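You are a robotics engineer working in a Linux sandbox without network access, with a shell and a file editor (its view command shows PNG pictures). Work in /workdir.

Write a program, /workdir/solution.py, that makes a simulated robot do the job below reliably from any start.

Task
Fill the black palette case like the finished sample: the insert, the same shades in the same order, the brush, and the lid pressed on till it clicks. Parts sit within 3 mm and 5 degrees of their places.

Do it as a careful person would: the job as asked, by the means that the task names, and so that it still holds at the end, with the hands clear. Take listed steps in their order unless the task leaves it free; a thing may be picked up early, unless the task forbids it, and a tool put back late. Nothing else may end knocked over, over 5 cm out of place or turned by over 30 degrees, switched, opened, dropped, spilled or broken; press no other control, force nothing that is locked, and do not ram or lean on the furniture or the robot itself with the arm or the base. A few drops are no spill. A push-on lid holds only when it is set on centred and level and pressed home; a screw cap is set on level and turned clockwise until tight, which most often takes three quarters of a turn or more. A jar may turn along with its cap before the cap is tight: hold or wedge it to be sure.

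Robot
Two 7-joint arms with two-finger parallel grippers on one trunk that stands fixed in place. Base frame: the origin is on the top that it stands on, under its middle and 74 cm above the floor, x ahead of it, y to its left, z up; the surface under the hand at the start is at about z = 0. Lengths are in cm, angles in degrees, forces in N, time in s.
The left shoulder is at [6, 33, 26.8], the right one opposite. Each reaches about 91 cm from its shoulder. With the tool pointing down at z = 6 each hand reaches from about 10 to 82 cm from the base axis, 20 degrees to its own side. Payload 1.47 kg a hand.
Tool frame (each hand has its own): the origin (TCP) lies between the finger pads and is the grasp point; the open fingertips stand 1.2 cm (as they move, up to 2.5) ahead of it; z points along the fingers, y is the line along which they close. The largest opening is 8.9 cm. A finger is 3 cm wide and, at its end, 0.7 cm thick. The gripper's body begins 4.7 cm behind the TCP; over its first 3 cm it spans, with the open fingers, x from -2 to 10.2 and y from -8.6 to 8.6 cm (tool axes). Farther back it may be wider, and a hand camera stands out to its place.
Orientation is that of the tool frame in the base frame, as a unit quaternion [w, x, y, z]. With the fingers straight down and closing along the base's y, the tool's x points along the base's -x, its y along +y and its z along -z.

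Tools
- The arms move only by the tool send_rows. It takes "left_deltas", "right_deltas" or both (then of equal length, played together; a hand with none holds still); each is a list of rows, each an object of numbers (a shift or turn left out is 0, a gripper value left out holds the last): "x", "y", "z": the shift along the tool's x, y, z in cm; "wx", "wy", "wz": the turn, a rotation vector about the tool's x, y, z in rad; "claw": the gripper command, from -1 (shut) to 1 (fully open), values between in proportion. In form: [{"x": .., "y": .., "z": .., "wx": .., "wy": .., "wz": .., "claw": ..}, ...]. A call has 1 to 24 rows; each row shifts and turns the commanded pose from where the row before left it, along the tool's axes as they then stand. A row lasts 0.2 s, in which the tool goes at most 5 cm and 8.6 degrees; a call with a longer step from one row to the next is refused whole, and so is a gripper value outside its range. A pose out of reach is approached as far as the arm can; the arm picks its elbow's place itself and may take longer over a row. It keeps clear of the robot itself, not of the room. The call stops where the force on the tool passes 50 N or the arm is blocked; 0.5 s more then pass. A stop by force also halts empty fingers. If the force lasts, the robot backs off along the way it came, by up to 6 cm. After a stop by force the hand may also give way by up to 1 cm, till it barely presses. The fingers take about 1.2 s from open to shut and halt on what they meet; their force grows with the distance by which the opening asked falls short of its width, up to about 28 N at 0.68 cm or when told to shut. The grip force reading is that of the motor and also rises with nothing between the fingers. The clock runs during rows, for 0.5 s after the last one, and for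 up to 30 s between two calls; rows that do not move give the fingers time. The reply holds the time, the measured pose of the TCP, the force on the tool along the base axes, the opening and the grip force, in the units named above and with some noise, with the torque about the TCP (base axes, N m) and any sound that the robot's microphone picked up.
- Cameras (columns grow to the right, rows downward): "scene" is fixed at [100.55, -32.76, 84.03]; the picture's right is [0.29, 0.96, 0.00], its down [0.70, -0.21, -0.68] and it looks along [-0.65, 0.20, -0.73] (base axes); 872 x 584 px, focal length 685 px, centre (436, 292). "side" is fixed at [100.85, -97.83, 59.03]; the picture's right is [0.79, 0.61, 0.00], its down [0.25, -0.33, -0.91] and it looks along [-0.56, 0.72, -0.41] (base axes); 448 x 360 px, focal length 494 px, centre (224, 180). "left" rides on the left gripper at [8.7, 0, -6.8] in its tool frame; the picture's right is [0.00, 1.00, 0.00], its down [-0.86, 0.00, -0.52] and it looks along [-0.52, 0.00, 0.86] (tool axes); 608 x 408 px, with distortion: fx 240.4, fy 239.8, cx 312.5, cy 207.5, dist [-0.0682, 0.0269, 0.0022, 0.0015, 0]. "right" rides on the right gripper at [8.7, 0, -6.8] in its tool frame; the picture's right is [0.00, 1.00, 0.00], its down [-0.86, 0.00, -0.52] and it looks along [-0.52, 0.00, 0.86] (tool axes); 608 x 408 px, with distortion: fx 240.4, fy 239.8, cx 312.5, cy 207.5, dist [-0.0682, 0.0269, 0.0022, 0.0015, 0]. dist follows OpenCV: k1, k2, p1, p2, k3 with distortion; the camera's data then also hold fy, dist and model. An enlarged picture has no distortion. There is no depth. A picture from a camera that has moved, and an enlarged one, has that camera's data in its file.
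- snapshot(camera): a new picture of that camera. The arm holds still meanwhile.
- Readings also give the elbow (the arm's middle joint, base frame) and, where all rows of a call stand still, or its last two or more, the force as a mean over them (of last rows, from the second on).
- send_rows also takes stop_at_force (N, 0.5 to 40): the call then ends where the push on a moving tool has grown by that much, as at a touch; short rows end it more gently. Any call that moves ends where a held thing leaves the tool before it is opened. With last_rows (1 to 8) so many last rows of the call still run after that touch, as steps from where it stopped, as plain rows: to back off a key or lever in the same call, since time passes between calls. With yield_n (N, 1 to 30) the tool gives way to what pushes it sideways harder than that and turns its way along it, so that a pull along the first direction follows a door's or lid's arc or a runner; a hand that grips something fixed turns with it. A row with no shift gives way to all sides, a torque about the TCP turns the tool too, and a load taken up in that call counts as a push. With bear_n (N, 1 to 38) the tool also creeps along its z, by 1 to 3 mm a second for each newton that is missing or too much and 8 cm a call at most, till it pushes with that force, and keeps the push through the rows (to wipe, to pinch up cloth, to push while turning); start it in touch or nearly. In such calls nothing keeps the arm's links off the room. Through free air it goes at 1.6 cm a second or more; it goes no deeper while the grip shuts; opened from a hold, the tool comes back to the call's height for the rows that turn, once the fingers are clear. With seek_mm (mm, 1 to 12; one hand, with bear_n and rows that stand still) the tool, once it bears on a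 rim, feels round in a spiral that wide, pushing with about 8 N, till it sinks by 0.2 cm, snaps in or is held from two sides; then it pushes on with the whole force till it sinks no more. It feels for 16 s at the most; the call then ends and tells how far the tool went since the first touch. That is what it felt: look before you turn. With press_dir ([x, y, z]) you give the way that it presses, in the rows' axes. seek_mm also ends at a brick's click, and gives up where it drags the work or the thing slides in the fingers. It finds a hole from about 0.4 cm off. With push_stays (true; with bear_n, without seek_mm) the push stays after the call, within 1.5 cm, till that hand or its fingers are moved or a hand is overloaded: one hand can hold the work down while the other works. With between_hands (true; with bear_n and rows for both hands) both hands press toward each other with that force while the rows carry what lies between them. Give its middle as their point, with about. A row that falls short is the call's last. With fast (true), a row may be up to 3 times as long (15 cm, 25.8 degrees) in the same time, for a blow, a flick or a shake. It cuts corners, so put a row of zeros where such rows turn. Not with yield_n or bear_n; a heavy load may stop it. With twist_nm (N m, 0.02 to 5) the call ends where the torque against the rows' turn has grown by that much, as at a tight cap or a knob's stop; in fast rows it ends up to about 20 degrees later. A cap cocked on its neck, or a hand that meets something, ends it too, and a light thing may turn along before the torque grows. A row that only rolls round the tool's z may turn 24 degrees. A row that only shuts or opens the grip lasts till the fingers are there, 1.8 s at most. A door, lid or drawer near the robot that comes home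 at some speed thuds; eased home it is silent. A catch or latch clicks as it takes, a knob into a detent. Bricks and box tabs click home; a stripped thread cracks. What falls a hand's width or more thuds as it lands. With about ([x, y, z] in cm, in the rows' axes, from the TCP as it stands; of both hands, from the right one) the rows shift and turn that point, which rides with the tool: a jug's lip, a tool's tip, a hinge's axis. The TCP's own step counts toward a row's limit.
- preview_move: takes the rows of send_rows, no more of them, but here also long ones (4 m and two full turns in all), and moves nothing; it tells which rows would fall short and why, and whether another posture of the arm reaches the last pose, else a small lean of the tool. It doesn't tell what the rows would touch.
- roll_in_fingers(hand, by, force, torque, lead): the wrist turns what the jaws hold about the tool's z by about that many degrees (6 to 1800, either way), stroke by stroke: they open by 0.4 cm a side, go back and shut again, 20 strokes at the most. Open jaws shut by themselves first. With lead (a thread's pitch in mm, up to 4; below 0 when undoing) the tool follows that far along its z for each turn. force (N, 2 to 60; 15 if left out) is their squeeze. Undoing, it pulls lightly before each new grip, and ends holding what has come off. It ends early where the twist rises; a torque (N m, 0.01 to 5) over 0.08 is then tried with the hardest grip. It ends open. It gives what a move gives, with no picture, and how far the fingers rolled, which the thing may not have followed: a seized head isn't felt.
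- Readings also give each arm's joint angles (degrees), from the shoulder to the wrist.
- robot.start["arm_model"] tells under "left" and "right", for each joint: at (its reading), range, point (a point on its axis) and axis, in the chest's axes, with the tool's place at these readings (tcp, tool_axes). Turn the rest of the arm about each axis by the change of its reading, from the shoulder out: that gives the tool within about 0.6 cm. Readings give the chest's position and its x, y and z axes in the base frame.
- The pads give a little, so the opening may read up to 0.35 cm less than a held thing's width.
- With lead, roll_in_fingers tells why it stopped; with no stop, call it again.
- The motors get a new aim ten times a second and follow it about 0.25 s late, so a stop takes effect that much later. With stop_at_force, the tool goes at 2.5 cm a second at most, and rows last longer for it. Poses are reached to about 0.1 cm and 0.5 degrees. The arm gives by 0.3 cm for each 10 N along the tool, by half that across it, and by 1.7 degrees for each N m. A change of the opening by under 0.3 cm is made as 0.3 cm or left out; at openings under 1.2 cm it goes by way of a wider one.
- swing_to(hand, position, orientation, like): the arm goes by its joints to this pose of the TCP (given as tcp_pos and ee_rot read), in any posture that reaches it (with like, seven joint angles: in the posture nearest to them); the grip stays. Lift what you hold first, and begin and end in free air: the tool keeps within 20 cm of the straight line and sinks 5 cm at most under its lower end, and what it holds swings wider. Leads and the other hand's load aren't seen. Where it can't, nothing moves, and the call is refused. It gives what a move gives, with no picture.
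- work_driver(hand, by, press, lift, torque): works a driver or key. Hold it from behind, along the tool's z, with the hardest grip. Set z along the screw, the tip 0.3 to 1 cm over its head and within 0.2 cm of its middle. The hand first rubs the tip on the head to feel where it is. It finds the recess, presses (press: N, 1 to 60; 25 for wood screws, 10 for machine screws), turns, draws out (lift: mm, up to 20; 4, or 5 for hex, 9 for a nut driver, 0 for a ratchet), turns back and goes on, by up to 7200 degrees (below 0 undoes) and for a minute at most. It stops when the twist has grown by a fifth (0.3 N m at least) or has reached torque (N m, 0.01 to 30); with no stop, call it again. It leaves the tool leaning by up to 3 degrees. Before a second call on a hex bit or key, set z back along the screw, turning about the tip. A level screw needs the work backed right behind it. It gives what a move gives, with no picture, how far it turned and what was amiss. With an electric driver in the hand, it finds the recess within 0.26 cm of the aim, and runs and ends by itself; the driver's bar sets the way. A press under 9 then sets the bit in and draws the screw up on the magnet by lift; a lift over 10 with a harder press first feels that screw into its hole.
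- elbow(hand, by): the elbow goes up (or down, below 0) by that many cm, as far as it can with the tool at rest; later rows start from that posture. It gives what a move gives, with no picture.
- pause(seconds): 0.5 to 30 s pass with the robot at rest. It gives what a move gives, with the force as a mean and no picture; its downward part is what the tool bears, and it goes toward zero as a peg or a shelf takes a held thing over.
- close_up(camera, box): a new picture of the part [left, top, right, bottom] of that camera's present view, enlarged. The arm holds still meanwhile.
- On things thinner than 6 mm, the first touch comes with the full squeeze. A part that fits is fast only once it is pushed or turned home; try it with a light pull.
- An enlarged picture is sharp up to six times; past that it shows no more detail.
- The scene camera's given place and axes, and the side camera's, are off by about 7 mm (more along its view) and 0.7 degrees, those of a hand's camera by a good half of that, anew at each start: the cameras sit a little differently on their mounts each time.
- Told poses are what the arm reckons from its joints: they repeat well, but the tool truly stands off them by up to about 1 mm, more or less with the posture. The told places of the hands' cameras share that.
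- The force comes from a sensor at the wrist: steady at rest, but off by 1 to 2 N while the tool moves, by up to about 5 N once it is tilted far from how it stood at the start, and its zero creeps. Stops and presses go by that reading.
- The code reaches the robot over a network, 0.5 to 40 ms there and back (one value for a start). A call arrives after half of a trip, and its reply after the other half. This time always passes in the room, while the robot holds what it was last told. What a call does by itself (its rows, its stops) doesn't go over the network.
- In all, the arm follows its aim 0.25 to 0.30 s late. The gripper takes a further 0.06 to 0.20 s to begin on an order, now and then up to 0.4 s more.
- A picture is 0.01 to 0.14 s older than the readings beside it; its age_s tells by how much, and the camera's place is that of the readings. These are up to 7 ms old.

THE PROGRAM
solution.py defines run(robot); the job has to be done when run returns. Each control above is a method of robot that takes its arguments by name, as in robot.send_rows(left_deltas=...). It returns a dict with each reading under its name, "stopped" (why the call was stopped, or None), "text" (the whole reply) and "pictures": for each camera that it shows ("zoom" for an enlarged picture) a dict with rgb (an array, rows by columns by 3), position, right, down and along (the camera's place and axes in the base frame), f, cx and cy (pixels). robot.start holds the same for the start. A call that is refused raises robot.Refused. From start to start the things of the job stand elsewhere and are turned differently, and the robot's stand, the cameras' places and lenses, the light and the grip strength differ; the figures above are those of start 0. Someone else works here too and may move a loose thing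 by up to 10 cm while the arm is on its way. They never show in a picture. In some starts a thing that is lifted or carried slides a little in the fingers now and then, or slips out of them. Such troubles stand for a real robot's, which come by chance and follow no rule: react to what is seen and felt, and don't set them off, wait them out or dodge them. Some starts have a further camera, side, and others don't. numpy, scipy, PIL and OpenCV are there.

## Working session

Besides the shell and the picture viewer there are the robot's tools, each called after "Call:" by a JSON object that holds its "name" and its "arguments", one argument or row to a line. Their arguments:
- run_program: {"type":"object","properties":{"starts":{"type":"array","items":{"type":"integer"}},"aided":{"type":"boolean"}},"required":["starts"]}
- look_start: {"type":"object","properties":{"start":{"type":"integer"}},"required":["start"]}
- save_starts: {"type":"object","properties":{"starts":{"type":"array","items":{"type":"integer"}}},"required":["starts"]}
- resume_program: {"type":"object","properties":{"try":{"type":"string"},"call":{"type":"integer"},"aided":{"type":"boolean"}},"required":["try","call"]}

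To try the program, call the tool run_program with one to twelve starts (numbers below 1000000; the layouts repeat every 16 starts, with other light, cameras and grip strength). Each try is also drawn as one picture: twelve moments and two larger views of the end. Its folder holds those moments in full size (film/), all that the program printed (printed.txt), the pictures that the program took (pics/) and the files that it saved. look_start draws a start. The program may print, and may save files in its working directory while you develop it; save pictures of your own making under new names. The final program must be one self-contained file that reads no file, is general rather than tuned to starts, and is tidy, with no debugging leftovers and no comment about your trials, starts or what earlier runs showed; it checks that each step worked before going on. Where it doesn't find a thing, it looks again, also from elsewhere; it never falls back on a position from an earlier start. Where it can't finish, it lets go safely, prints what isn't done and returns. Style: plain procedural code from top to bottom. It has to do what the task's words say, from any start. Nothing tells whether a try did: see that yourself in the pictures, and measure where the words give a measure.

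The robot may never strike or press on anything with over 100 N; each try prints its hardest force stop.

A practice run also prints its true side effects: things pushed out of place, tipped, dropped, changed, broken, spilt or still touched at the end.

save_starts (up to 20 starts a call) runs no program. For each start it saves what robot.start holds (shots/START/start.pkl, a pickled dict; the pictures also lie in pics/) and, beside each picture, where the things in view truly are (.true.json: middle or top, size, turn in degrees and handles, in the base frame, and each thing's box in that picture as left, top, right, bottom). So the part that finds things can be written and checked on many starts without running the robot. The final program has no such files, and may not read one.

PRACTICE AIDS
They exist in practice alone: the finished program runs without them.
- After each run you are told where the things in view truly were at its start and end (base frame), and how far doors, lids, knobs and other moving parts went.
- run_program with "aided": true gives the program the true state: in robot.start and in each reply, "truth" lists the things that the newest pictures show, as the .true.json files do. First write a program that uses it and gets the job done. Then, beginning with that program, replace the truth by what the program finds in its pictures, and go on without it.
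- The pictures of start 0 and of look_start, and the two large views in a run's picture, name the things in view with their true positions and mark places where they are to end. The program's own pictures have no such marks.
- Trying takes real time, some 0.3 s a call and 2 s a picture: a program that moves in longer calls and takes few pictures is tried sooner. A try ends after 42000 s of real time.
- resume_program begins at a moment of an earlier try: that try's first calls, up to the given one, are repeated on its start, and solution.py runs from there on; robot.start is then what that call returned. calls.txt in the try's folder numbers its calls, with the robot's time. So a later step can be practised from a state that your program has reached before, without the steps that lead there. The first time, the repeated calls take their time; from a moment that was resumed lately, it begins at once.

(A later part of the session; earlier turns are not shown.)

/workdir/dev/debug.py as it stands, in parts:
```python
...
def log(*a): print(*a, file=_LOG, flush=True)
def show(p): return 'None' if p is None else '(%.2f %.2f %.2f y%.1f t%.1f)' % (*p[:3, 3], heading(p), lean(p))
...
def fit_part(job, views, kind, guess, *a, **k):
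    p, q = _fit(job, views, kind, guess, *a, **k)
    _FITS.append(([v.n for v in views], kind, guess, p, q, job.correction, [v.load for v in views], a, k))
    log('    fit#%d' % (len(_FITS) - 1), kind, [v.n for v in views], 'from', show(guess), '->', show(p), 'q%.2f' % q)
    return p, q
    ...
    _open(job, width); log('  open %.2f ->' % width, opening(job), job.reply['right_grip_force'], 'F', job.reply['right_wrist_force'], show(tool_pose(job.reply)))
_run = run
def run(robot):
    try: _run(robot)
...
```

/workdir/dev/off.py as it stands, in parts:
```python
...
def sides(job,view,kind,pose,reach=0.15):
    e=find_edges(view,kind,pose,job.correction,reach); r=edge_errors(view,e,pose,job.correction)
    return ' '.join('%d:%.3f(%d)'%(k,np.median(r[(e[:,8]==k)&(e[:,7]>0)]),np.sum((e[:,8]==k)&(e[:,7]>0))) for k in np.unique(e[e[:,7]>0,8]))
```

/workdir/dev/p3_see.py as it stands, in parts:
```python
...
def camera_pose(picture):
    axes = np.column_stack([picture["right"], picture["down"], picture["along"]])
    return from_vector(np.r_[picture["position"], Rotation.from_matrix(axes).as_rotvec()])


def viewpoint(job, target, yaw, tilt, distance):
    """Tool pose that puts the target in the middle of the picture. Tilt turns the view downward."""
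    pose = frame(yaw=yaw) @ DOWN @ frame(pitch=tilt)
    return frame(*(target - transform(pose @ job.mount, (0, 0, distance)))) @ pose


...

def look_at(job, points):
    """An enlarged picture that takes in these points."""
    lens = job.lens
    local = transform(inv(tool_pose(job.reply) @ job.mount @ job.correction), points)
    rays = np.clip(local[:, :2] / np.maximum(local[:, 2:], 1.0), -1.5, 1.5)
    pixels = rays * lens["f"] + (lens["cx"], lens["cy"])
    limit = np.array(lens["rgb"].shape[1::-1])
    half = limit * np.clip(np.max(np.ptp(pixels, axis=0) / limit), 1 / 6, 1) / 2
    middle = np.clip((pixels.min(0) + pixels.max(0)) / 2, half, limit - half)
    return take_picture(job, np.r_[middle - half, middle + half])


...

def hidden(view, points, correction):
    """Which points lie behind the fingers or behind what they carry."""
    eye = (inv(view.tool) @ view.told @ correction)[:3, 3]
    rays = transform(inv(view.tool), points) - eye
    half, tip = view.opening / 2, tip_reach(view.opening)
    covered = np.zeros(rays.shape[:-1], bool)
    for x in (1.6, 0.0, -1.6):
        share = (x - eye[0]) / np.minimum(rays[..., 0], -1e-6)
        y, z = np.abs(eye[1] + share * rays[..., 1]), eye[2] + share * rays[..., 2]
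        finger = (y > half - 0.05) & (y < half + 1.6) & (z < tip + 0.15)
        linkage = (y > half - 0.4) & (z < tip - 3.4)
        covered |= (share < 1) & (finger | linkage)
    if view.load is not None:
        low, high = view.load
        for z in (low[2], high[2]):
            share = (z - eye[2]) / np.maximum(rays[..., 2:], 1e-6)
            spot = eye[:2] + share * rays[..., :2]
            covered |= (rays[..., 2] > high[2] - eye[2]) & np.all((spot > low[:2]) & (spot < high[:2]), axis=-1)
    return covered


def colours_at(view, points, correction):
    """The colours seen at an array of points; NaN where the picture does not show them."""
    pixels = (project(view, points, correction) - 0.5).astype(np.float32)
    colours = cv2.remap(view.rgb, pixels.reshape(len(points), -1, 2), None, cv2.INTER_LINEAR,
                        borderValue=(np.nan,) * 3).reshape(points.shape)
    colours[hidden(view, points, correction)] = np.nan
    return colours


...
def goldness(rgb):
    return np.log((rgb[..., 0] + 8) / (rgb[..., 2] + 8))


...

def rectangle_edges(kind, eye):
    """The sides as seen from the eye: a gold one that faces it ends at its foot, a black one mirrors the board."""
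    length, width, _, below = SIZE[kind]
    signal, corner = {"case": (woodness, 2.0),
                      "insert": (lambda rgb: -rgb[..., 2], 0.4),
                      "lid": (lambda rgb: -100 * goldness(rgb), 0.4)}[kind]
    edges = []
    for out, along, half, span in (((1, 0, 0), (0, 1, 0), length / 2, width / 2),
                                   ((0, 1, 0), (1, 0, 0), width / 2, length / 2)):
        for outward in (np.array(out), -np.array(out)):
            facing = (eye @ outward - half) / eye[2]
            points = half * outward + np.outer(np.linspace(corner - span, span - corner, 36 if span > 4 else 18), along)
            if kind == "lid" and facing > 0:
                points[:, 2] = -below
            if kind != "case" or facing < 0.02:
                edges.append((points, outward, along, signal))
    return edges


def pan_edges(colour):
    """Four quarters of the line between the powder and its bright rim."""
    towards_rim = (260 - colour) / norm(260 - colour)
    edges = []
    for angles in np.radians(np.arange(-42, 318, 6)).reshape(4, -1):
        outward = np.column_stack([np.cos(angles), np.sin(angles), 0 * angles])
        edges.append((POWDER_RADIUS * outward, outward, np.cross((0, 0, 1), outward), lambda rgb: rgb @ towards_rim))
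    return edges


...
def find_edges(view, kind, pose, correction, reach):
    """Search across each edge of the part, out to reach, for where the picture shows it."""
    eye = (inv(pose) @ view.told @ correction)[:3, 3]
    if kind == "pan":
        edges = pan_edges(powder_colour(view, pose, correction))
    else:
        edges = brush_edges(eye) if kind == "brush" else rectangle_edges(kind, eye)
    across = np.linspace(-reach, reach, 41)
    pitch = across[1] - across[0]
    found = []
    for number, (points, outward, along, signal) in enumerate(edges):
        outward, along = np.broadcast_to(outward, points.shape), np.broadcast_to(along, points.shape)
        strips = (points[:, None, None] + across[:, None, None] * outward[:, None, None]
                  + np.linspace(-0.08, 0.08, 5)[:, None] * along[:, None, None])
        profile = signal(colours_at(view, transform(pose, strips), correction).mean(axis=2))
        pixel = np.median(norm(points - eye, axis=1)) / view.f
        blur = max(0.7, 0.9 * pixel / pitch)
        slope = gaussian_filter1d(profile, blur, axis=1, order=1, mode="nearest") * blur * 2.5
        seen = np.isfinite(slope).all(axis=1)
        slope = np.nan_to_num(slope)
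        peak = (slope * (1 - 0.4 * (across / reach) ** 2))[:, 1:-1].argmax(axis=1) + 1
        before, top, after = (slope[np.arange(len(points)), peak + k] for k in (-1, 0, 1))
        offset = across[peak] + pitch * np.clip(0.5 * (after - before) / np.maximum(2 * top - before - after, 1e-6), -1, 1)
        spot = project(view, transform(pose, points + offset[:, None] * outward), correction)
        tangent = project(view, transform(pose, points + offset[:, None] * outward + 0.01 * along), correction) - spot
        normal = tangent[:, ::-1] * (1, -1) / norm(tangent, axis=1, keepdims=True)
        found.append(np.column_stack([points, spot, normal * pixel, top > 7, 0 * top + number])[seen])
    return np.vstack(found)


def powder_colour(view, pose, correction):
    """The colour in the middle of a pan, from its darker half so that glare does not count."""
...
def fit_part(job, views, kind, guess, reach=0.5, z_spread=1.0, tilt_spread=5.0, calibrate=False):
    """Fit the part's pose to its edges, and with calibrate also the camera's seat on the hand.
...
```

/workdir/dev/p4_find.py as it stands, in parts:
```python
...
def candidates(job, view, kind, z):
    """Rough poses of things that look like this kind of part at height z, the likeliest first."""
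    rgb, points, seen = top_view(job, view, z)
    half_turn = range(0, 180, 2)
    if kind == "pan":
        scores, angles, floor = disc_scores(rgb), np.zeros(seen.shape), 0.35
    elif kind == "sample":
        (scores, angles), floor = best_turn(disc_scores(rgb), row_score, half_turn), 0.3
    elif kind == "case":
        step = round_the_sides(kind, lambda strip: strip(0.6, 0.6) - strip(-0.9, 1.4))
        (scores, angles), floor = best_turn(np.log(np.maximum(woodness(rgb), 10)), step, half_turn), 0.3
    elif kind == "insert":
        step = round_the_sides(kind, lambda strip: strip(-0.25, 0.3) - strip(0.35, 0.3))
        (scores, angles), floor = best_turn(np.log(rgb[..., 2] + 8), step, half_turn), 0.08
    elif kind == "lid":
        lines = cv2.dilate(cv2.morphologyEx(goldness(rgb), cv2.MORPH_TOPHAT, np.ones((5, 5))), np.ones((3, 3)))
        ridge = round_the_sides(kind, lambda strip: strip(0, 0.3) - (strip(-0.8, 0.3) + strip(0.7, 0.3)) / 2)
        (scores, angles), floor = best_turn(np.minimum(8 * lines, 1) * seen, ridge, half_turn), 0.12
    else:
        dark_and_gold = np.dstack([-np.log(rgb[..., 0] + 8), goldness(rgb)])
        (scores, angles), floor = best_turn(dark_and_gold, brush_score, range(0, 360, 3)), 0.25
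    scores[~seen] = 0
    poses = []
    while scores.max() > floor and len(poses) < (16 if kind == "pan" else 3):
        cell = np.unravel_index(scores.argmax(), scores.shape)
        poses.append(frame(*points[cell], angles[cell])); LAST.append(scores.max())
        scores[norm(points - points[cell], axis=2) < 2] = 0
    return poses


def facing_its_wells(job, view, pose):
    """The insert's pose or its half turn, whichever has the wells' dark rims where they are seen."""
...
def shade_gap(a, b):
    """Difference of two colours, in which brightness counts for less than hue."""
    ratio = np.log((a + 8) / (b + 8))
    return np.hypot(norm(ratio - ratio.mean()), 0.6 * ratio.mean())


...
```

```bash
cd /workdir; cat > dev/p1_head.py <<'E'
"""Fill the palette case like the sample: insert, five shades, brush, then the lid.

The right hand does the work, guided by its own camera. Poses are 4x4 matrices in the
base frame and lengths are in cm. A part's frame has x along its length and z up.
"""
from itertools import permutations, product
from types import SimpleNamespace

import cv2
import numpy as np
from numpy.linalg import inv, norm
from scipy.ndimage import distance_transform_edt, gaussian_filter1d
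from scipy.optimize import least_squares
from scipy.spatial.transform import Rotation

# Each part's length and width, and how far it reaches above and below its frame's origin.
# The origin is on the case's rim, the insert's and a pan's top, the brush's axis and the
# upper edge of the lid's gold band.
SIZE = {
    "case": (16.56, 5.78, 0.0, 1.08),
    "insert": (15.87, 5.075, 0.0, 1.1),
    "pan": (2.6, 2.6, 0.0, 0.4),
    "brush": (11.8, 0.65, 0.325, 0.325),
    "lid": (16.6, 5.8, 0.68, 0.35),
}
CASE_DEPTH = 0.68
WELLS = [(3.08 * i, 0.8) for i in range(-2, 3)]
WELL_DEPTH = 0.42
SLOT_Y, SLOT_DEPTH = -1.58, 0.5
POWDER_RADIUS = 1.26
FERRULE = (2.42, 4.65)
BAND_THICKNESS = 0.08
SAMPLE_TILT, SAMPLE_HEIGHT = 30.0, 2.5

# Heights over the case's rim at which a part is looked for, and how far below its top it is gripped.
LEVELS = {"case": (0.0,), "insert": (0.0, 0.9), "pan": (0.5, -0.7), "brush": (0.1, -0.7), "lid": (-0.75, 0.4)}
GRIP_DEPTH = {"insert": 0.55, "pan": 0.38, "brush": 0.6, "lid": 0.65}

SHOULDER = np.array([6.0, -33.0])
WORK_AREA = np.array([42.0, -18.0, 2.0])
FREE_HEIGHT = 10.5
FULL_OPENING = 8.88
DOWN = np.diag([1.0, -1.0, -1.0, 1.0])
ROW_KEYS = ("x", "y", "z", "wx", "wy", "wz")
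WHOLE_VIEW, VIEW_PAST_FINGERS = (0, 0, 608, 408), (121, 10, 486, 255)
CELL = 0.15
GOOD_FIT = 0.6
TRIES = 7


class GiveUp(Exception):
    """The job cannot go on."""


# ---------------------------------------------------------------- geometry

def frame(x=0.0, y=0.0, z=0.0, yaw=0.0, pitch=0.0, roll=0.0):
    pose = np.eye(4)
    pose[:3, :3] = Rotation.from_euler("ZYX", [yaw, pitch, roll], degrees=True).as_matrix()
    pose[:3, 3] = x, y, z
    return pose


def from_vector(vector):
    pose = np.eye(4)
    pose[:3, :3] = Rotation.from_rotvec(vector[3:]).as_matrix()
    pose[:3, 3] = vector[:3]
    return pose


def to_vector(pose):
    return np.r_[pose[:3, 3], Rotation.from_matrix(pose[:3, :3]).as_rotvec()]


def transform(pose, points):
    return np.asarray(points, float) @ pose[:3, :3].T + pose[:3, 3]


def heading(pose):
    return np.degrees(np.arctan2(pose[1, 0], pose[0, 0]))


def lean(pose):
    return np.degrees(np.arccos(min(1.0, abs(pose[2, 2]))))


def wrap(angle):
    return (angle + 180.0) % 360.0 - 180.0


def levelled(pose):
    return frame(*pose[:3, 3], heading(pose))


def at_height(pose, z):
    return frame(z=z - pose[2, 3]) @ pose


def apart(a, b):
    """Horizontal distance between two poses."""
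    return norm(a[:2, 3] - b[:2, 3])


def gap(a, b):
    """Distance in cm and angle in degrees between two poses."""
    step = to_vector(inv(a) @ b)
    return norm(step[:3]), np.degrees(norm(step[3:]))


def turned_like(pose, other):
    """The pose or its half turn, whichever heads the other's way."""
    return pose if abs(wrap(heading(pose) - heading(other))) < 90 else pose @ frame(yaw=180)


def corners(kind, pose, margin=0.0):
    length, width, above, below = SIZE[kind]
    return transform(pose, [(x * (length / 2 + margin), y * (width / 2 + margin), z)
                            for x in (-1, 1) for y in (-1, 1) for z in (above, -below)])


def covers(thing, points, margin):
    """Which points lie over or under the thing, counting it wider by the margin."""
    local = np.abs(transform(inv(levelled(thing.pose)), points)[..., :2])
    if thing.kind == "pan":
        return norm(local, axis=-1) < SIZE["pan"][0] / 2 + margin
    return np.all(local < np.array(SIZE[thing.kind][:2]) / 2 + margin, axis=-1)


E
cat > dev/p2_move.py <<'E'
# ---------------------------------------------------------------- moving

def tool_pose(reply, hand="right"):
    w, x, y, z = reply[hand + "_ee_rot"]
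    return from_vector(np.r_[reply[hand + "_tcp_pos"], Rotation.from_quat([x, y, z, w]).as_rotvec()])


def opening(job):
    return job.reply["right_gripper_width"]


def tip_reach(width):
    """How far the fingertips stand ahead of the TCP: the fingers swing on 5.5 cm links."""
    return np.sqrt(5.5 ** 2 - (width / 2 - 0.89) ** 2) - 3.0


def tip_height(job):
    return tool_pose(job.reply)[2, 3] - tip_reach(opening(job))


def wrist_turn(pose):
    """How far the wrist is turned from the middle of its range, and the heading of that middle."""
    x, y = pose[:2, 3] - SHOULDER
    middle = np.degrees(np.arctan2(y, x)) + 10.0
    return wrap(heading(pose) - middle), middle


def easier_way(pose):
    """The pose or its half turn, whichever the wrist takes more easily."""
    return min((pose, pose @ frame(yaw=180)), key=lambda option: abs(wrist_turn(option)[0]))


def path(start, goal, step=4.0, turn=8.0):
    """Poses along a straight move that turns the way round which the wrist's range allows."""
    spin = sum(wrist_turn(goal)) - sum(wrist_turn(start)) if gap(start, goal)[1] > 10 else 0.0
    tilt = to_vector(frame(yaw=-spin) @ goal @ inv(start))[3:]
    shift = goal[:3, 3] - start[:3, 3]
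    count = int(max(norm(shift) / step, (abs(spin) + np.degrees(norm(tilt))) / turn)) + 1
    poses = []
    for share in np.arange(count + 1) / count:
        poses.append(frame(yaw=spin * share) @ from_vector(np.r_[0, 0, 0, tilt * share]) @ start)
        poses[-1][:3, 3] = start[:3, 3] + shift * share
    return poses


def rows_along(poses):
    return [dict(zip(ROW_KEYS, to_vector(inv(a) @ b).tolist())) for a, b in zip(poses, poses[1:])]


def reachable(job, goal):
    """Can the arm go up, across and down to the goal?"""
    height = max(job.aim[2, 3], goal[2, 3], FREE_HEIGHT)
    stops = job.aim, at_height(job.aim, height), at_height(goal, height), goal
    rows = [row for a, b in zip(stops, stops[1:]) for row in rows_along(path(a, b, 30.0, 60.0))]
    try:
        return "fall short" not in job.robot.preview_move(right_deltas=rows)["text"]
    except job.robot.Refused:
        return False


def send(job, goal, step=4.0, **options):
    """One straight move of the commanded pose. False if it was stopped on the way."""
    rows = rows_along(path(job.aim, goal, step))
    for first in range(0, len(rows), 24):
        job.reply = job.robot.send_rows(right_deltas=rows[first:first + 24], **options)
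        if job.reply["stopped"]:
            job.aim = tool_pose(job.reply)
            return False
    job.aim = goal
    return True


def move(job, goal, step=4.0):
    """Move in a straight line and check that the tool got there."""
    for _ in range(2):
        if not send(job, goal, step):
            return False
        distance, angle = gap(tool_pose(job.reply), goal)
        if distance < 0.45 and angle < 1.5:
            return True
        job.aim = tool_pose(job.reply)
    return False


def lower(job, goal, force):
    """Ease down to the goal in short stages, each correcting the joints' lag. False at a touch."""
    for _ in range(25):
        error = to_vector(inv(tool_pose(job.reply)) @ goal)
        if error[2] < 0.03:
            return True
        step = 0.6 * error
        step[2] = min(error[2], 0.25)
        if not send(job, job.aim @ from_vector(step), 0.1, stop_at_force=force):
            return False
    return False


def swing(job, goal):
    """Go by the joints to the goal, in the posture that leaves the wrist room both ways."""
    turn, middle = wrist_turn(goal)
    x, y, z, w = Rotation.from_matrix(goal[:3, :3]).as_quat().tolist()
    try:
        job.reply = job.robot.swing_to(hand="right", position=goal[:3, 3].tolist(), orientation=[w, x, y, z],
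                                       like=[float(middle), -15.0, -10.0, 115.0, 0.0, 75.0, float(-turn)])
    except job.robot.Refused:
        return False
    job.aim = tool_pose(job.reply)
    return gap(job.aim, goal)[0] < 2


def set_opening(job, width):
    claw = float(np.clip(2 * width / FULL_OPENING - 1, -1, 1))
    job.reply = job.robot.send_rows(right_deltas=[{"claw": claw}])
    job.reply = job.robot.pause(seconds=0.5)


def park_left_arm(job):
    start = tool_pose(job.reply, "left")
    goal = frame(35, 33, max(start[2, 3], 30), 150) @ DOWN
    turn, shift = to_vector(goal @ inv(start))[3:], goal[:3, 3] - start[:3, 3]
    poses = []
    for share in np.linspace(0, 1, 25):
        poses.append(from_vector(np.r_[0, 0, 0, turn * share]) @ start)
        poses[-1][:3, 3] = start[:3, 3] + shift * share
    job.reply = job.robot.send_rows(left_deltas=rows_along(poses))
    if apart(tool_pose(job.reply, "left"), goal) > 15:
        raise GiveUp("the left arm does not get out of the way")


# ---------------------------------------------------------------- keeping clear

def finger_points(width):
    """Points on the fingers' tips and outer sides, in the tool frame."""
    outline = (0, 0), (0.35, 0), (0.7, 0), (1.05, 1.8), (1.4, 3.5), (2.3, 4.6), (4.0, 6.1)
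    return np.array([(x, side * (width / 2 + out), tip_reach(width) - up)
                     for x in np.linspace(-1.5, 1.5, 5) for side in (-1, 1) for out, up in outline])


def skyline(job, points, margin, without=None):
    """How high the known things stand at these places, counting each wider by the margin."""
    heights = np.full(len(points), -np.inf)
    for thing in job.things:
        if thing is not without and thing.pose is not None:
            under = covers(thing, points, margin)
            heights[under] = np.maximum(heights[under], corners(thing.kind, thing.pose)[:, 2].max())
    if job.sample is not None:
        uphill = -job.sample[:2, 2] / norm(job.sample[:2, 2])
        up, along = ((points[:, :2] - job.sample[:2, 3]) @ np.column_stack([uphill, job.sample[:2, 0]])).T
        under = (np.abs(along) < 9.1 + margin) & (np.abs(up - 1.7) < 4.8 + margin)
        slope = np.minimum(0.8 + (up + margin) * np.tan(np.radians(SAMPLE_TILT)), 2.4)
        heights[under] = np.maximum(heights, job.sample[2, 3] + slope)[under]
    return heights


def safe_height(job, start, goal):
    """The lowest height of the TCP at which the fingers and their load pass over everything."""
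    points = finger_points(opening(job))
    if job.held is not None:
        length, width, _, below = SIZE[job.held.kind]
        underside = list(product(np.linspace(-length, length, 13) / 2, (-width / 2, 0, width / 2), [-below]))
        points = np.vstack([points, transform(job.in_hand, underside)])
    swept = np.vstack([transform(at_height(pose, 0), points) for pose in path(start, goal, 1.5)])
    tops = np.maximum(skyline(job, swept, 1.2, job.held), job.rim + 0.7)
    return np.max(tops + 0.9 - swept[:, 2])


def travel(job, goal):
    """Go up, across and down to the goal. A load is carried as low as it safely can be."""
    if job.held is None and apart(job.aim, goal) > 8:
        height = FREE_HEIGHT
    else:
        height = safe_height(job, job.aim, goal)
    if job.aim[2, 3] < height - 0.2 and not move(job, at_height(job.aim, height), 1.0):
        return False
    if goal[2, 3] < height - 0.2 and not move(job, at_height(goal, height)):
        return False
    return move(job, goal)


E
python3 - <<'E'
s=open('/workdir/dev/p3_see.py').read()
i=s.index('def viewpoint'); j=s.index('def look_at')
s=s[:i]+'''def hand_for_eye(job, eye, yaw, tilt=0.0):
    """The tool pose that brings the camera to this place. Tilt turns its view downward."""
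    pose = frame(yaw=yaw) @ DOWN @ frame(pitch=tilt)
    return frame(*(eye - (pose @ job.mount @ job.correction)[:3, 3])) @ pose


def take_picture(job, box):
    job.reply = job.robot.pause(seconds=0.5)
    picture = job.robot.close_up(camera="right", box=[int(edge) for edge in box])["pictures"]["zoom"]
    return SimpleNamespace(rgb=picture["rgb"].astype(np.float32), told=camera_pose(picture), f=picture["f"],
                           centre=np.array([picture["cx"], picture["cy"]]), tool=tool_pose(job.reply),
                           opening=opening(job), screens=job.screens)


'''+s[j:]
i=s.index('def hidden'); j=s.index('def colours_at')
s=s[:i]+'''def hidden(view, points, correction):
    """Which points lie behind the fingers, or in line with one of the view's screening rectangles."""
    camera = (view.told @ correction)[:3, 3]
    eye = transform(inv(view.tool), camera)
    rays = transform(inv(view.tool), points) - eye
    half, tip = view.opening / 2, tip_reach(view.opening)
    covered = np.zeros(rays.shape[:-1], bool)
    for x in (1.6, 0.8, 0.0, -0.8, -1.6):
        share = (x - eye[0]) / np.minimum(rays[..., 0], -1e-6)
        y, z = np.abs(eye[1] + share * rays[..., 1]), eye[2] + share * rays[..., 2]
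        finger = (y > half - 0.05) & (y < half + 1.6) & (z < tip + 0.15)
        linkage = (y > half - 0.4) & (z < tip - 3.4)
        covered |= (share < 1) & (finger | linkage)
    for pose, half_size in view.screens:
        eye = transform(inv(pose), camera)
        rays = transform(inv(pose), points) - eye
        spots = eye[:2] + rays[..., :2] * eye[2] / np.maximum(-rays[..., 2:], 1e-6)
        covered |= np.all(np.abs(spots) < half_size, axis=-1)
    return covered


'''+s[j:]
i=s.index('def rectangle_edges'); j=s.index('def pan_edges')
s=s[:i]+'''def rectangle_edges(kind, eye):
    """The case's and the insert's outer edges, or the inner edges of the lid's band, as the eye sees them."""
    length, width, _, below = SIZE[kind]
    signal, corner = {"case": (woodness, 2.0),
                      "insert": (lambda rgb: -rgb[..., 2], 0.4),
                      "lid": (lambda rgb: 100 * goldness(rgb), 0.4)}[kind]
    edges = []
    for out, along, half, span in (((1, 0, 0), (0, 1, 0), length / 2, width / 2),
                                   ((0, 1, 0), (1, 0, 0), width / 2, length / 2)):
        for outward in (np.array(out), -np.array(out)):
            facing = (eye @ outward - half) / eye[2]
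            points = half * outward + np.outer(np.linspace(corner - span, span - corner, 36 if span > 4 else 18), along)
            if kind == "lid":
                points -= BAND_THICKNESS * outward + (0, 0, below * (facing < 0))
            # A black wall that faces the eye mirrors the board, which leaves no clear edge.
            if kind != "case" or facing < 0.02:
                edges.append((points, outward, along, signal))
    return edges


'''+s[j:]
s=s.replace("    return np.vstack(found)\n","    return np.vstack(found + [np.zeros((0, 9))])\n")
open('/workdir/dev/p3_see.py','w').write(s.rstrip('\n')+'\n\n\n')
s=open('/workdir/dev/p4_find.py').read()
s=s.replace('"""Rough poses of things that look like this kind of part at height z, the likeliest first."""','"""Scores and rough poses of what looks like this kind of part at height z, the likeliest first."""')
s=s.replace("np.zeros(seen.shape), 0.35","np.zeros(seen.shape), 0.45")
s=s.replace("""    poses = []
    while scores.max() > floor and len(poses) < (16 if kind == "pan" else 3):""","""    found = []
    while scores.max() > floor and len(found) < (16 if kind == "pan" else 3):""")
s=s.replace("poses.append(frame(*points[cell], angles[cell])); LAST.append(scores.max())","found.append((scores[cell], frame(*points[cell], angles[cell])))").replace("    return poses\n","    return found\n")
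open('/workdir/dev/p4_find.py','w').write(s)
E
cat > dev/p5_look.py <<'E'
# ---------------------------------------------------------------- looking for things

def new_thing(name, kind, pose=None, colour=None):
    return SimpleNamespace(name=name, kind=kind, pose=pose, colour=colour, base=None, seat=None, done=False)


def has_its_shade(job, thing, view, pose):
    """Is a pan at this pose nearer to the thing's shade than to any other, and near enough?"""
    if thing.kind != "pan":
        return True
    colour = powder_colour(view, pose, job.correction)
    nearest = min((other for other in job.things if other.kind == "pan"), key=lambda pan: shade_gap(pan.colour, colour))
    return nearest is thing and shade_gap(thing.colour, colour) < 0.45


def sightings(job, view, thing, levels):
    """Scores and rough poses of what may be the thing in this picture, the likeliest first."""
    found = []
    for score, pose in sorted((hit for z in levels for hit in candidates(job, view, thing.kind, z)), key=lambda hit: -hit[0]):
        if all(apart(pose, other) > 1 for _, other in found) and has_its_shade(job, thing, view, pose):
            found.append((score, pose))
    return found


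def recognise(job, view, thing, guess, levels):
    """The thing's exact pose in a close picture, at the guess or else anywhere in it; None if it is not there."""
    def starts():
        yield guess
        yield from (pose for _, pose in sightings(job, view, thing, levels)[:3])

    for start in starts():
        pose, quality = fit_part(job, [view], thing.kind, start, 0.55, 1.0, 0.5 if thing.kind == "case" else 5.0)
        if quality > GOOD_FIT and abs(pose[2, 3] - start[2, 3]) < 1.6 and has_its_shade(job, thing, view, pose):
            if thing.kind == "insert":
                return facing_its_wells(job, view, pose)
            return pose if thing.kind == "brush" else turned_like(pose, guess)
    return None


def levels_for(job, thing):
    return job.rim + np.array(LEVELS[thing.kind])


def close_look(job, thing, guess):
    """Look at the guess from just above it, from either end, and note the thing's pose if it is there."""
    ahead = easier_way(levelled(guess) if thing.kind != "pan" else frame(*guess[:3, 3], heading(job.case.pose)))
    for way in (ahead, ahead @ frame(yaw=180)):
        goal = hand_for_eye(job, transform(way, (7.8, 0, 13.5)), heading(way))
        goal = at_height(goal, max(goal[2, 3], safe_height(job, goal, goal)))
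        if reachable(job, goal) and travel(job, goal):
            view = look_at(job, corners(thing.kind, guess, 1.3))
            pose = recognise(job, view, thing, guess, levels_for(job, thing))
            if pose is not None:
                thing.pose = pose
                return True
    return False


def wide_views(job, spot=None):
    """Pictures from high up: first of the spot, then all along the bench, from ever other places."""
    case = easier_way(levelled(job.case.pose))
    stations = [] if spot is None else [(spot, 28, 0), (spot, 34, 180)]
    stations += [(transform(case, (x, y, 0)), 36, turn)
                 for y, turn in ((0, 180), (-10, 0), (10, 0)) for x in (-24, -8, 8, 24)]
    for place, height, turn in stations:
        goal = hand_for_eye(job, (*place[:2], job.rim + height), heading(case) + turn, 14)
        if reachable(job, goal) and travel(job, goal):
            yield take_picture(job, VIEW_PAST_FINGERS)


def locate(job, thing):
    """Measure the thing from close by: where it was last, or else wherever wider looks show it."""
    set_opening(job, min(SIZE[thing.kind][1] + 3, FULL_OPENING))
    if thing.pose is not None and close_look(job, thing, thing.pose):
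        return
    for view in wide_views(job, None if thing.pose is None else thing.pose[:3, 3]):
        for _, pose in sightings(job, view, thing, levels_for(job, thing))[:2]:
            if close_look(job, thing, pose if thing.pose is None or thing.kind == "brush" else turned_like(pose, thing.pose)):
                return
    raise GiveUp(f"the {thing.name} is nowhere to be seen")


# ---------------------------------------------------------------- getting ready

def calibrate_camera(job, guess):
    """Fit the case and the camera's seat on the hand to views from all round. True if the case is there."""
    stations = [((7, 0, 16), 0, 0), ((7, 5, 16), 0, 0), ((7, -5, 16), 0, 0), ((2, 0, 22), 0, 20),
                ((-7, 0, 16), 180, 0), ((-7, 5, 16), 180, 0), ((-7, -5, 16), 180, 0), ((-2, 0, 22), 180, 20),
                ((0, 2, 20), 90, 20), ((0, -2, 20), -90, 20)]
    goals = [hand_for_eye(job, transform(guess, eye), heading(guess) + yaw, tilt) for eye, yaw, tilt in stations]
    views = []
    for goal in sorted(goals, key=lambda goal: -wrist_turn(goal)[0]):
        if abs(wrist_turn(goal)[0]) < 140 and reachable(job, goal) and travel(job, goal):
            views.append(look_at(job, corners("case", guess, 1.8)))
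    if len(views) < 5:
        return False
    pose, quality = fit_part(job, views, "case", guess, 1.2, 2.0, 0.3, calibrate=True)
    if quality < 0.8:
        job.correction = np.eye(4)
        return False
    job.case.pose, job.rim = levelled(pose), pose[2, 3]
    return True


def find_case(job):
    for shift, yaw in (((0, 0), 45), ((-12, 12), 90), ((10, -12), 0), ((0, 0), -45)):
        if swing(job, hand_for_eye(job, WORK_AREA + (*shift, 42), yaw, 20)):
            view = take_picture(job, WHOLE_VIEW)
            for _, guess in candidates(job, view, "case", job.rim)[:2]:
                pose, quality = fit_part(job, [view], "case", guess, 0.8, 0.5, 0.5)
                if quality > GOOD_FIT and calibrate_camera(job, levelled(pose)):
                    return
    raise GiveUp("the case is nowhere to be seen")


def touch_down(job, spot):
    """Set the shut fingers down on this level spot. True if they met it at about its height."""
    goal = easier_way(levelled(spot)) @ frame(z=tip_reach(0)) @ DOWN
    if not travel(job, frame(z=1.8) @ goal):
        return False
    set_opening(job, 0)
    return not lower(job, frame(z=-0.6) @ goal, 3) and tip_height(job) < spot[2, 3] + 0.9


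def rise(job, by=3.0):
    if not move(job, frame(z=by) @ job.aim, 0.6):
        raise GiveUp("the hand cannot rise")


def feel_height(job):
    """Touch the case's floor, and make the camera's heights agree with the fingertips'."""
    locate(job, job.case)
    floor = job.case.pose @ frame(z=-CASE_DEPTH)
    if not touch_down(job, floor):
        raise GiveUp("the case's floor is not where it was seen")
    offset = tip_height(job) - floor[2, 3]
    job.correction = inv(job.mount) @ frame(z=-offset) @ job.mount @ job.correction
    job.case.pose = frame(z=offset) @ job.case.pose
    job.rim = job.case.pose[2, 3]
    rise(job)
    set_opening(job, FULL_OPENING)


def sample_in(job, view):
    """The pose of the sample's insert in this picture, or None."""
    for _, row in candidates(job, view, "sample", job.rim + SAMPLE_HEIGHT + 0.4)[:2]:
        guesses = [row @ frame(yaw=yaw, roll=roll) @ frame(y=-WELLS[0][1])
                   for yaw in (0, 180) for roll in (SAMPLE_TILT, -SAMPLE_TILT)]
        pose, quality = max((fit_part(job, [view], "insert", guess, 0.5, 0.5, 2.0) for guess in guesses), key=lambda fit: fit[1])
        if quality > GOOD_FIT:
            return facing_its_wells(job, view, pose)
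    return None


def read_sample(job, rough):
    """Look at the sample from several sides. Returns each look's five shades, and which way its brush points."""
    looks, gold = [], 0.0
    for turn, back in ((-40, 8), (0, 13), (40, 8)):
        way = frame(*rough[:3, 3], np.degrees(np.arctan2(rough[1, 2], rough[0, 2])) + turn)
        goal = hand_for_eye(job, transform(way, (back, 0, 22)), heading(way), 10)
        if not (reachable(job, goal) and travel(job, goal)):
            continue
        view = look_at(job, corners("case", rough, 1.5))
        pose, quality = fit_part(job, [view], "insert", rough, 0.6, 1.0, 3.0)
        if quality > GOOD_FIT:
            job.sample = pose
            looks.append([powder_colour(view, pose @ frame(x, y), job.correction) for x, y in WELLS])
            ends = np.array([[(side * x, SLOT_Y, 0) for x in np.linspace(2.8, 5.4, 20)] for side in (1, -1)])
            ahead, behind = np.nan_to_num(goldness(colours_at(view, transform(pose, ends), job.correction))).mean(axis=1)
            gold += ahead - behind
    return looks, 0 if gold > 0 else 180


def note_things(job, view, best):
    """Note where this picture shows the insert, the brush, the lid and any pans not met before."""
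    for thing in (job.insert, job.brush, job.lid):
        for score, pose in candidates(job, view, thing.kind, levels_for(job, thing)[0])[:1]:
            if score > best.get(thing.name, 0):
                best[thing.name], thing.pose = score, pose
    for score, pose in candidates(job, view, "pan", job.rim + LEVELS["pan"][0]):
        if score > 0.78 and not any(covers(thing, pose[:3, 3], 0.5) for thing in job.things if thing.pose is not None):
            job.things.append(new_thing("spare pan", "pan", pose, powder_colour(view, pose, job.correction)))


def survey(job):
    """Find the sample and the parts. Returns the pans in the sample's order, and its brush's heading."""
    views, best, looks, brush_turn, noted = [], {}, [], 0, 0
    for view in wide_views(job):
        views.append(view)
        if len(views) < 4:
            continue
        for seen in sorted(views[noted:], key=lambda seen: apart(seen.told, job.case.pose)):
            rough = None if looks else sample_in(job, seen)
            if rough is not None:
                looks, brush_turn = read_sample(job, rough)
        if not looks:
            continue
        job.screens[:] = [(job.sample @ frame(z=0.3), (8.7, 3.4))]
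        for seen in views[noted:]:
            note_things(job, seen, best)
        noted = len(views)
        pans = [thing for thing in job.things if thing.kind == "pan"][:12]
        if len(pans) >= len(WELLS):
            order, misfit = min((match_shades(look, [pan.colour for pan in pans]) for look in looks), key=lambda match: match[1])
            if misfit < 35:
                return [pans[i] for i in order], brush_turn
    raise GiveUp("the sample's shades are not all among the pans" if looks else "the sample is nowhere to be seen")


def plan(job):
    """The parts in the order of the work, each with its seat in the case or in the insert."""
    pans, brush_turn = survey(job)
    job.case.pose = turned_like(job.case.pose, job.sample)
    job.insert.base, job.insert.seat = job.case, frame(z=SIZE["insert"][3] - CASE_DEPTH)
    for number, (pan, well) in enumerate(zip(pans, WELLS), 1):
        pan.name, pan.base, pan.seat = f"shade {number}", job.insert, frame(*well, SIZE["pan"][3] - WELL_DEPTH)
    job.brush.base, job.brush.seat = job.insert, frame(0, SLOT_Y, SIZE["brush"][3] - SLOT_DEPTH, brush_turn)
    job.lid.base, job.lid.seat = job.case, frame(z=SIZE["lid"][3])
    return [job.insert, *pans, job.brush, job.lid]


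E
cat > dev/p6_work.py <<'E'
# ---------------------------------------------------------------- handling parts

def seat_of(part):
    return levelled(part.base.pose) @ part.seat


def squared(kind, pose, like):
    """The pose without the turn that the part's shape leaves open: a pan's heading, the brush's roll."""
    if kind == "pan":
        return pose @ frame(yaw=heading(like) - heading(pose))
    if kind == "brush":
        return frame(*pose[:3, 3], heading(pose), -np.degrees(np.arcsin(pose[2, 0])))
    return turned_like(pose, like) if kind == "lid" else pose


def choose_grip(job, part, failed):
    """A tool pose and an opening with room for the fingers, in reach and unlike the grips that failed."""
    _, width, above, _ = SIZE[part.kind]
    pose = squared(part.kind, part.pose, job.aim)
    pose = pose if lean(pose) > 2.5 else levelled(pose)
    turns = range(0, 360, 30 if part.kind == "pan" else 180)
    shifts = {"pan": [0], "brush": [0, -1, 1, -2.5]}.get(part.kind, [0, -1.5, 1.5, -3, 3, -4.5, 4.5])
    options = []
    for turn, shift, room in product(turns, shifts, (0.7, 0.35)):
        grip = pose @ frame(x=shift, z=above - GRIP_DEPTH[part.kind] + tip_reach(width), yaw=turn) @ DOWN
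        fingers = transform(grip, finger_points(width + 2 * room))
        crowding = np.clip(skyline(job, fingers, 0.3, part) - fingers[:, 2], 0, None).max()
        again = sum(gap(grip, old)[0] < 1.2 and gap(grip, old)[1] < 40 for old in failed)
        cost = 20 * crowding + 3 * again + 0.3 * abs(shift) - room + abs(wrap(heading(grip) - heading(job.aim))) / 100
        if abs(wrist_turn(grip)[0]) < 155:
            options.append((cost, grip, width + 2 * room))
    for _, grip, span in sorted(options, key=lambda option: option[0]):
        if reachable(job, grip):
            return grip, span, inv(grip) @ pose
    raise GiveUp(f"the {part.name} is out of reach")


def holds(job, part):
    return -0.35 < opening(job) - SIZE[part.kind][1] < 0.25


def let_go(job):
    set_opening(job, opening(job) + 0.9 if job.held is None else SIZE[job.held.kind][1] + 0.9)
    job.held = None
    rise(job)


def pick_up(job, part, failed):
    grip, span, in_hand = choose_grip(job, part, failed)
    set_opening(job, span)
    if not travel(job, grip @ frame(z=-2.5)):
        failed.append(grip)
        return False
    send(job, grip @ frame(z=-1.0), 0.5, stop_at_force=4) and lower(job, grip, 3)
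    short = to_vector(inv(tool_pose(job.reply)) @ grip)[2]
    if short > GRIP_DEPTH[part.kind] - 0.25:
        failed.append(grip)
        rise(job)
        return False
    set_opening(job, SIZE[part.kind][1] - 0.8)
    job.held, job.in_hand, job.source = part, frame(z=short) @ in_hand, tool_pose(job.reply)
    if not holds(job, part):
        failed.append(grip)
        set_opening(job, span)
        job.held = None
        rise(job)
        return False
    rise(job, 1.5)
    return True


def put_back(job):
    """Set what is held down where it was taken from."""
    if job.held is not None:
        if travel(job, job.source @ frame(z=-1.5)):
            lower(job, job.source, 3)
        job.held.pose = tool_pose(job.reply) @ job.in_hand
        let_go(job)


def still_held(job, part):
    """Check the grip. A part that has slipped out is noted as lying about here."""
    if not holds(job, part):
        part.pose = at_height(levelled(tool_pose(job.reply) @ job.in_hand), levels_for(job, part).min())
        job.held = None
    return job.held is not None


def measure_load(job, part):
    """See how the part sits in the fingers now. True if the picture shows it."""
    guess = tool_pose(job.reply) @ job.in_hand
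    view = look_at(job, corners(part.kind, guess, 1.0))
    pose = recognise(job, view, part, guess, [guess[2, 3]])
    if pose is None or gap(pose, guess)[0] > 3:
        return False
    job.in_hand = inv(view.tool) @ squared(part.kind, pose, guess)
    return True


def check_base(job, part):
    """Look past the load at the case or the insert. True if it is still in its place."""
    base = part.base
    view = look_at(job, corners(base.kind, base.pose, 0.9))
    length, width, above, below = SIZE[part.kind]
    view.screens = [(view.tool @ job.in_hand @ frame(z=z), (length / 2 + 0.2, width / 2 + 0.2)) for z in (above, -below)]
    pose, quality = fit_part(job, [view], base.kind, base.pose, 0.3, 0.05 if base is job.case else 0.3, 0.3)
    if quality < GOOD_FIT or apart(pose, base.pose) > 0.25:
        return False
    if base is job.insert:
        base.pose = pose
    return True


def press(job, done):
    """Push with growing force, giving way sideways, until done says so; then ease off."""
    reached = False
    for force in (8, 14, 20, 26, 32, 38, 38):
        x, y, _ = 0.012 * job.aim[:3, :3].T @ job.reply["right_wrist_force"]
        job.reply = job.robot.send_rows(right_deltas=[{"x": float(x), "y": float(y)}] + [{"z": 0}] * 7, bear_n=force)
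        reached = done()
        if reached or job.reply["stopped"]:
            break
    job.reply = job.robot.send_rows(right_deltas=[{"z": 0}] * 8, bear_n=1)
    job.aim = tool_pose(job.reply)
    return reached


def hand_at_seat(job, part):
    """The tool pose that puts the held part on its seat."""
    seat = seat_of(part)
    if part.kind in ("pan", "lid"):
        seat = turned_like(seat, easier_way(seat) @ DOWN @ job.in_hand)
    if part.kind == "pan":
        return easier_way(seat) @ DOWN @ frame(*-job.in_hand[:3, 3])
    return seat @ inv(job.in_hand)


def set_in(job, part):
    """Carry the held part to its seat and let go of it there. False if it has to go back."""
    for _ in range(3):
        # A wide part hides the case, so both are looked at with the part beside it.
        aside = -7.5 * np.sign(transform(inv(job.case.pose), job.sample[:3, 3])[1]) if part.base is job.case else part.seat[1, 3]
        lookout = frame(*transform(part.base.pose, (0, aside, 0)), heading(hand_at_seat(job, part))) @ DOWN
        arrived = travel(job, at_height(lookout, safe_height(job, lookout, lookout)))
        if not still_held(job, part):
            return True
        if not (arrived and measure_load(job, part) and check_base(job, part)):
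            return not still_held(job, part)
        goal = hand_at_seat(job, part)
        if not travel(job, frame(z=1.7) @ goal):
            return not still_held(job, part)
        lower(job, frame(z=-0.05) @ goal, 3)
        if not still_held(job, part):
            rise(job)
            return True

        def height():
            return tool_pose(job.reply)[2, 3] - goal[2, 3]

        if height() < 0.75 and (part is not job.insert or press(job, lambda: height() < 0.3)):
            part.pose = seat_of(part)
            let_go(job)
            return True
        rise(job, 2.0)
    return False


def in_place(part):
    off = inv(seat_of(part)) @ part.pose
    x, y, z = np.abs(off[:3, 3])
    skew = abs(wrap(heading(off)))
    if part.kind == "pan":
        return np.hypot(x, y) < 0.22 and z < 0.15 and lean(off) < 4.5
    if part.kind == "brush":
        return x < 0.35 and y < 0.22 and skew < 2
    return np.hypot(x, y) < 0.35 and z < 0.9 and (skew if part.kind == "insert" else min(skew, 180 - skew)) < 2


def push_insert_home(job):
    """Press the insert down until the fingertips feel its top at the height it has on the case's floor."""
    seat = seat_of(job.insert)
    for x in (0, -4.6, 4.6, 0):
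        touched = touch_down(job, seat @ frame(x, -0.5))
        if touched:
            press(job, lambda: tip_height(job) < seat[2, 3] + 0.02)
        home = touched and x == 0 and tip_height(job) < seat[2, 3] + 0.1
        rise(job)
        if home:
            job.insert.pose = seat
            return True
    return False


def click_lid_shut(job):
    """Press on the lid until it is heard to click and is felt to be down."""
    top = seat_of(job.lid) @ frame(z=SIZE["lid"][2])
    for x in (0, -4, 4):
        clicked = touch_down(job, top @ frame(x)) and press(job, lambda: any(sound in str(job.reply.get("heard")) for sound in ("click", "snap")))
        down = tip_height(job) < top[2, 3] + 0.25
        rise(job)
        if clicked and down:
            return True
    return False


def fit_in(job, part):
    """Bring the part into its seat, looking after each try whether it is there."""
    failed = []
    locate(job, part.base)
    for _ in range(TRIES):
        locate(job, part)
        if in_place(part) and {"insert": push_insert_home, "lid": click_lid_shut}.get(part.kind, bool)(job):
            part.done = True
            return
        if pick_up(job, part, failed) and not set_in(job, part):
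            put_back(job)
            locate(job, part.base)
    raise GiveUp(f"the {part.name} will not go into its place")


def withdraw(job):
    try:
        put_back(job)
    except GiveUp as trouble:
        print("Trouble:", trouble)
    move(job, at_height(job.aim, max(job.aim[2, 3], 22.0)))


def run(robot):
    lens, hand = robot.start["pictures"]["right"], tool_pose(robot.start)
    job = SimpleNamespace(robot=robot, reply=robot.start, aim=hand, held=None, in_hand=None, source=None,
                          lens=lens, mount=inv(hand) @ camera_pose(lens), correction=np.eye(4), screens=[],
                          rim=WORK_AREA[2], sample=None)
    job.things = [new_thing(kind, kind) for kind in ("case", "insert", "brush", "lid")]
    job.case, job.insert, job.brush, job.lid = job.things
    parts = [job.insert, new_thing("shades", "pan"), job.brush, job.lid]
    try:
        park_left_arm(job)
        find_case(job)
        feel_height(job)
        parts = plan(job)
        for part in parts[:-1]:
            fit_in(job, part)
        fit_in(job, job.lid)
        print("Done: the case is filled like the sample and its lid has clicked shut.")
    except (GiveUp, robot.Refused) as trouble:
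        print(f"Stopped: {trouble}. Not done: {', '.join(part.name for part in parts if not part.done)}.")
    withdraw(job)
E
python3 - <<'E'
s=open('/workdir/dev/debug.py').read()
s=s.replace("[v.load for v in views]","[list(v.screens) for v in views]")
s=s.replace("_run = run\n",'''def _trace(name, tell=lambda r, *a: ''):
    f = globals()[name]
    def g(job, *a, **k):
        label = ' '.join(x.name if hasattr(x, 'name') else '' for x in a)
        log('>', name, label)
        r = f(job, *a, **k)
        log('<', name, label, r if isinstance(r, (bool, np.bool_)) else '', tell(r, job, *a), 't%.0f' % job.reply['time_s'])
        return r
    globals()[name] = g
_trace('locate', lambda r, job, t: show(t.pose) + (' off seat ' + show(inv(seat_of(t)) @ t.pose) if t.base is not None and apart(seat_of(t), t.pose) < 3 else ''))
_trace('pick_up', lambda r, job, *a: show(job.in_hand))
_trace('measure_load', lambda r, job, *a: show(job.in_hand))
_trace('check_base', lambda r, job, p: show(p.base.pose))
_trace('feel_height', lambda r, job: (job.rim, to_vector(job.correction) * [1, 1, 1, 57, 57, 57]))
_trace('plan', lambda r, job: (show(job.sample), [(t.name, show(t.pose), t.colour) for t in job.things]))
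_trace('let_go', lambda r, job: '')
_trace('touch_down', lambda r, job, s: 'felt %.2f' % (tip_height(job) - s[2, 3]))
for _n in ('set_in', 'put_back', 'fit_in', 'push_insert_home', 'click_lid_shut'): _trace(_n)
_press = press
def press(job, done):
    def d():
        r = done(); log('   press', show(tool_pose(job.reply)), job.reply['right_wrist_force'], opening(job), job.reply.get('heard'), [l for l in job.reply['text'].splitlines() if 'heard' in l], job.reply['stopped'], r); return r
    r = _press(job, d); log('   eased', show(tool_pose(job.reply)), job.reply['right_wrist_force']); return r
_match = match_shades
def match_shades(w, o):
    r = _match(w, o); log('   match', np.round(w).tolist(), r); return r
_shade = has_its_shade
def has_its_shade(job, thing, view, pose):
    r = _shade(job, thing, view, pose)
    if thing.kind == 'pan':
        c = powder_colour(view, pose, job.correction); log('    shade', c.round(), thing.colour.round(), '%.2f' % shade_gap(c, thing.colour), r)
    return r
_cand = candidates
def candidates(job, view, kind, z):
    r = _cand(job, view, kind, z); log('    cand', kind, view.n, '%.1f' % z, *['%.2f(%.1f %.1f %.0f)' % (s, *p[:2, 3], heading(p)) for s, p in r[:9]]); return r
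_reach = reachable
def reachable(job, goal):
    r = _reach(job, goal)
    if not r: log('    unreachable', show(goal))
    return r
_run = run
''')
open('/workdir/dev/debug.py','w').write(s)
E
cat > dev/build.sh <<'E'
#!/bin/sh
cd /workdir; cat dev/p1_head.py dev/p2_move.py dev/p3_see.py dev/p4_find.py dev/p5_look.py dev/p6_work.py "$@" > solution.py; python3 -m py_compile solution.py && rm -rf __pycache__
E
chmod +x dev/build.sh; dev/build.sh dev/debug.py; python3 -m pyflakes solution.py 2>&1 | head; wc solution.py
```

```text
python3.13: No module named pyflakes
 1196  6731 53867 solution.py
```

Call:
{"name": "run_program", "arguments": {
  "starts": [0]
}}

```text
start 0: the program ran to its end; ended at 493 s after 413 calls; force stops 0; side effects: none; picture: runs/012_start0/film.png
truly, at the start (base frame, cm): palette insert middle [22.3, 5.8, 1.5], turned -42.0 degrees; pink eyeshadow middle [52.6, -37.2, 2.3], turned 135.0 degrees; cream eyeshadow middle [44.4, -29.1, 2.3], turned 135.0 degrees; purple eyeshadow middle [62.4, -27.3, 2.3], turned 135.0 degrees; orange eyeshadow middle [54.3, -19.2, 2.3], turned 135.0 degrees; brown eyeshadow middle [53.5, -28.3, 2.3], turned 135.0 degrees; eye brush middle [30.6, 6.6, 2.1], turned 135.0 degrees; palette lid middle [13.7, -6.2, 1.4], turned 43.0 degrees; blue eyeshadow middle [48.5, -33.2, 2.3], turned 135.0 degrees; finished sample middle [30.1, -23.6, 3.9], turned 135.0 degrees; green eyeshadow middle [49.4, -24.2, 2.3], turned 135.0 degrees; palette case middle [37.7, -16.0, 1.5], turned 135.0 degrees; palette kit board middle [38.4, -15.3, 1.1], turned 135.0 degrees
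truly, at the end (base frame, cm): palette insert middle [42.3, -5.5, 1.9], turned -44.0 degrees; pink eyeshadow middle [52.6, -37.2, 2.3], turned 135.0 degrees; cream eyeshadow middle [44.4, -29.1, 2.3], turned 135.0 degrees; purple eyeshadow middle [62.5, -27.3, 2.3], turned 135.0 degrees; orange eyeshadow middle [54.3, -19.2, 2.3], turned 135.0 degrees; brown eyeshadow middle [53.5, -28.3, 2.3], turned 135.0 degrees; eye brush middle [30.6, 6.6, 2.1], turned 135.0 degrees; palette lid middle [13.7, -6.2, 1.4], turned 43.0 degrees; palette case middle [42.4, -5.5, 1.5], turned -44.0 degrees; palette kit board middle [38.4, -15.3, 1.1], turned 135.0 degrees; green eyeshadow middle [49.4, -24.2, 2.3], turned 135.0 degrees; finished sample middle [30.1, -23.6, 3.9], turned 135.0 degrees; blue eyeshadow middle [48.5, -33.2, 2.3], turned 135.0 degrees
Stopped: the insert will not go into its place. Not done: insert, shade 1, shade 2, shade 3, shade 4, shade 5, brush, lid.
```

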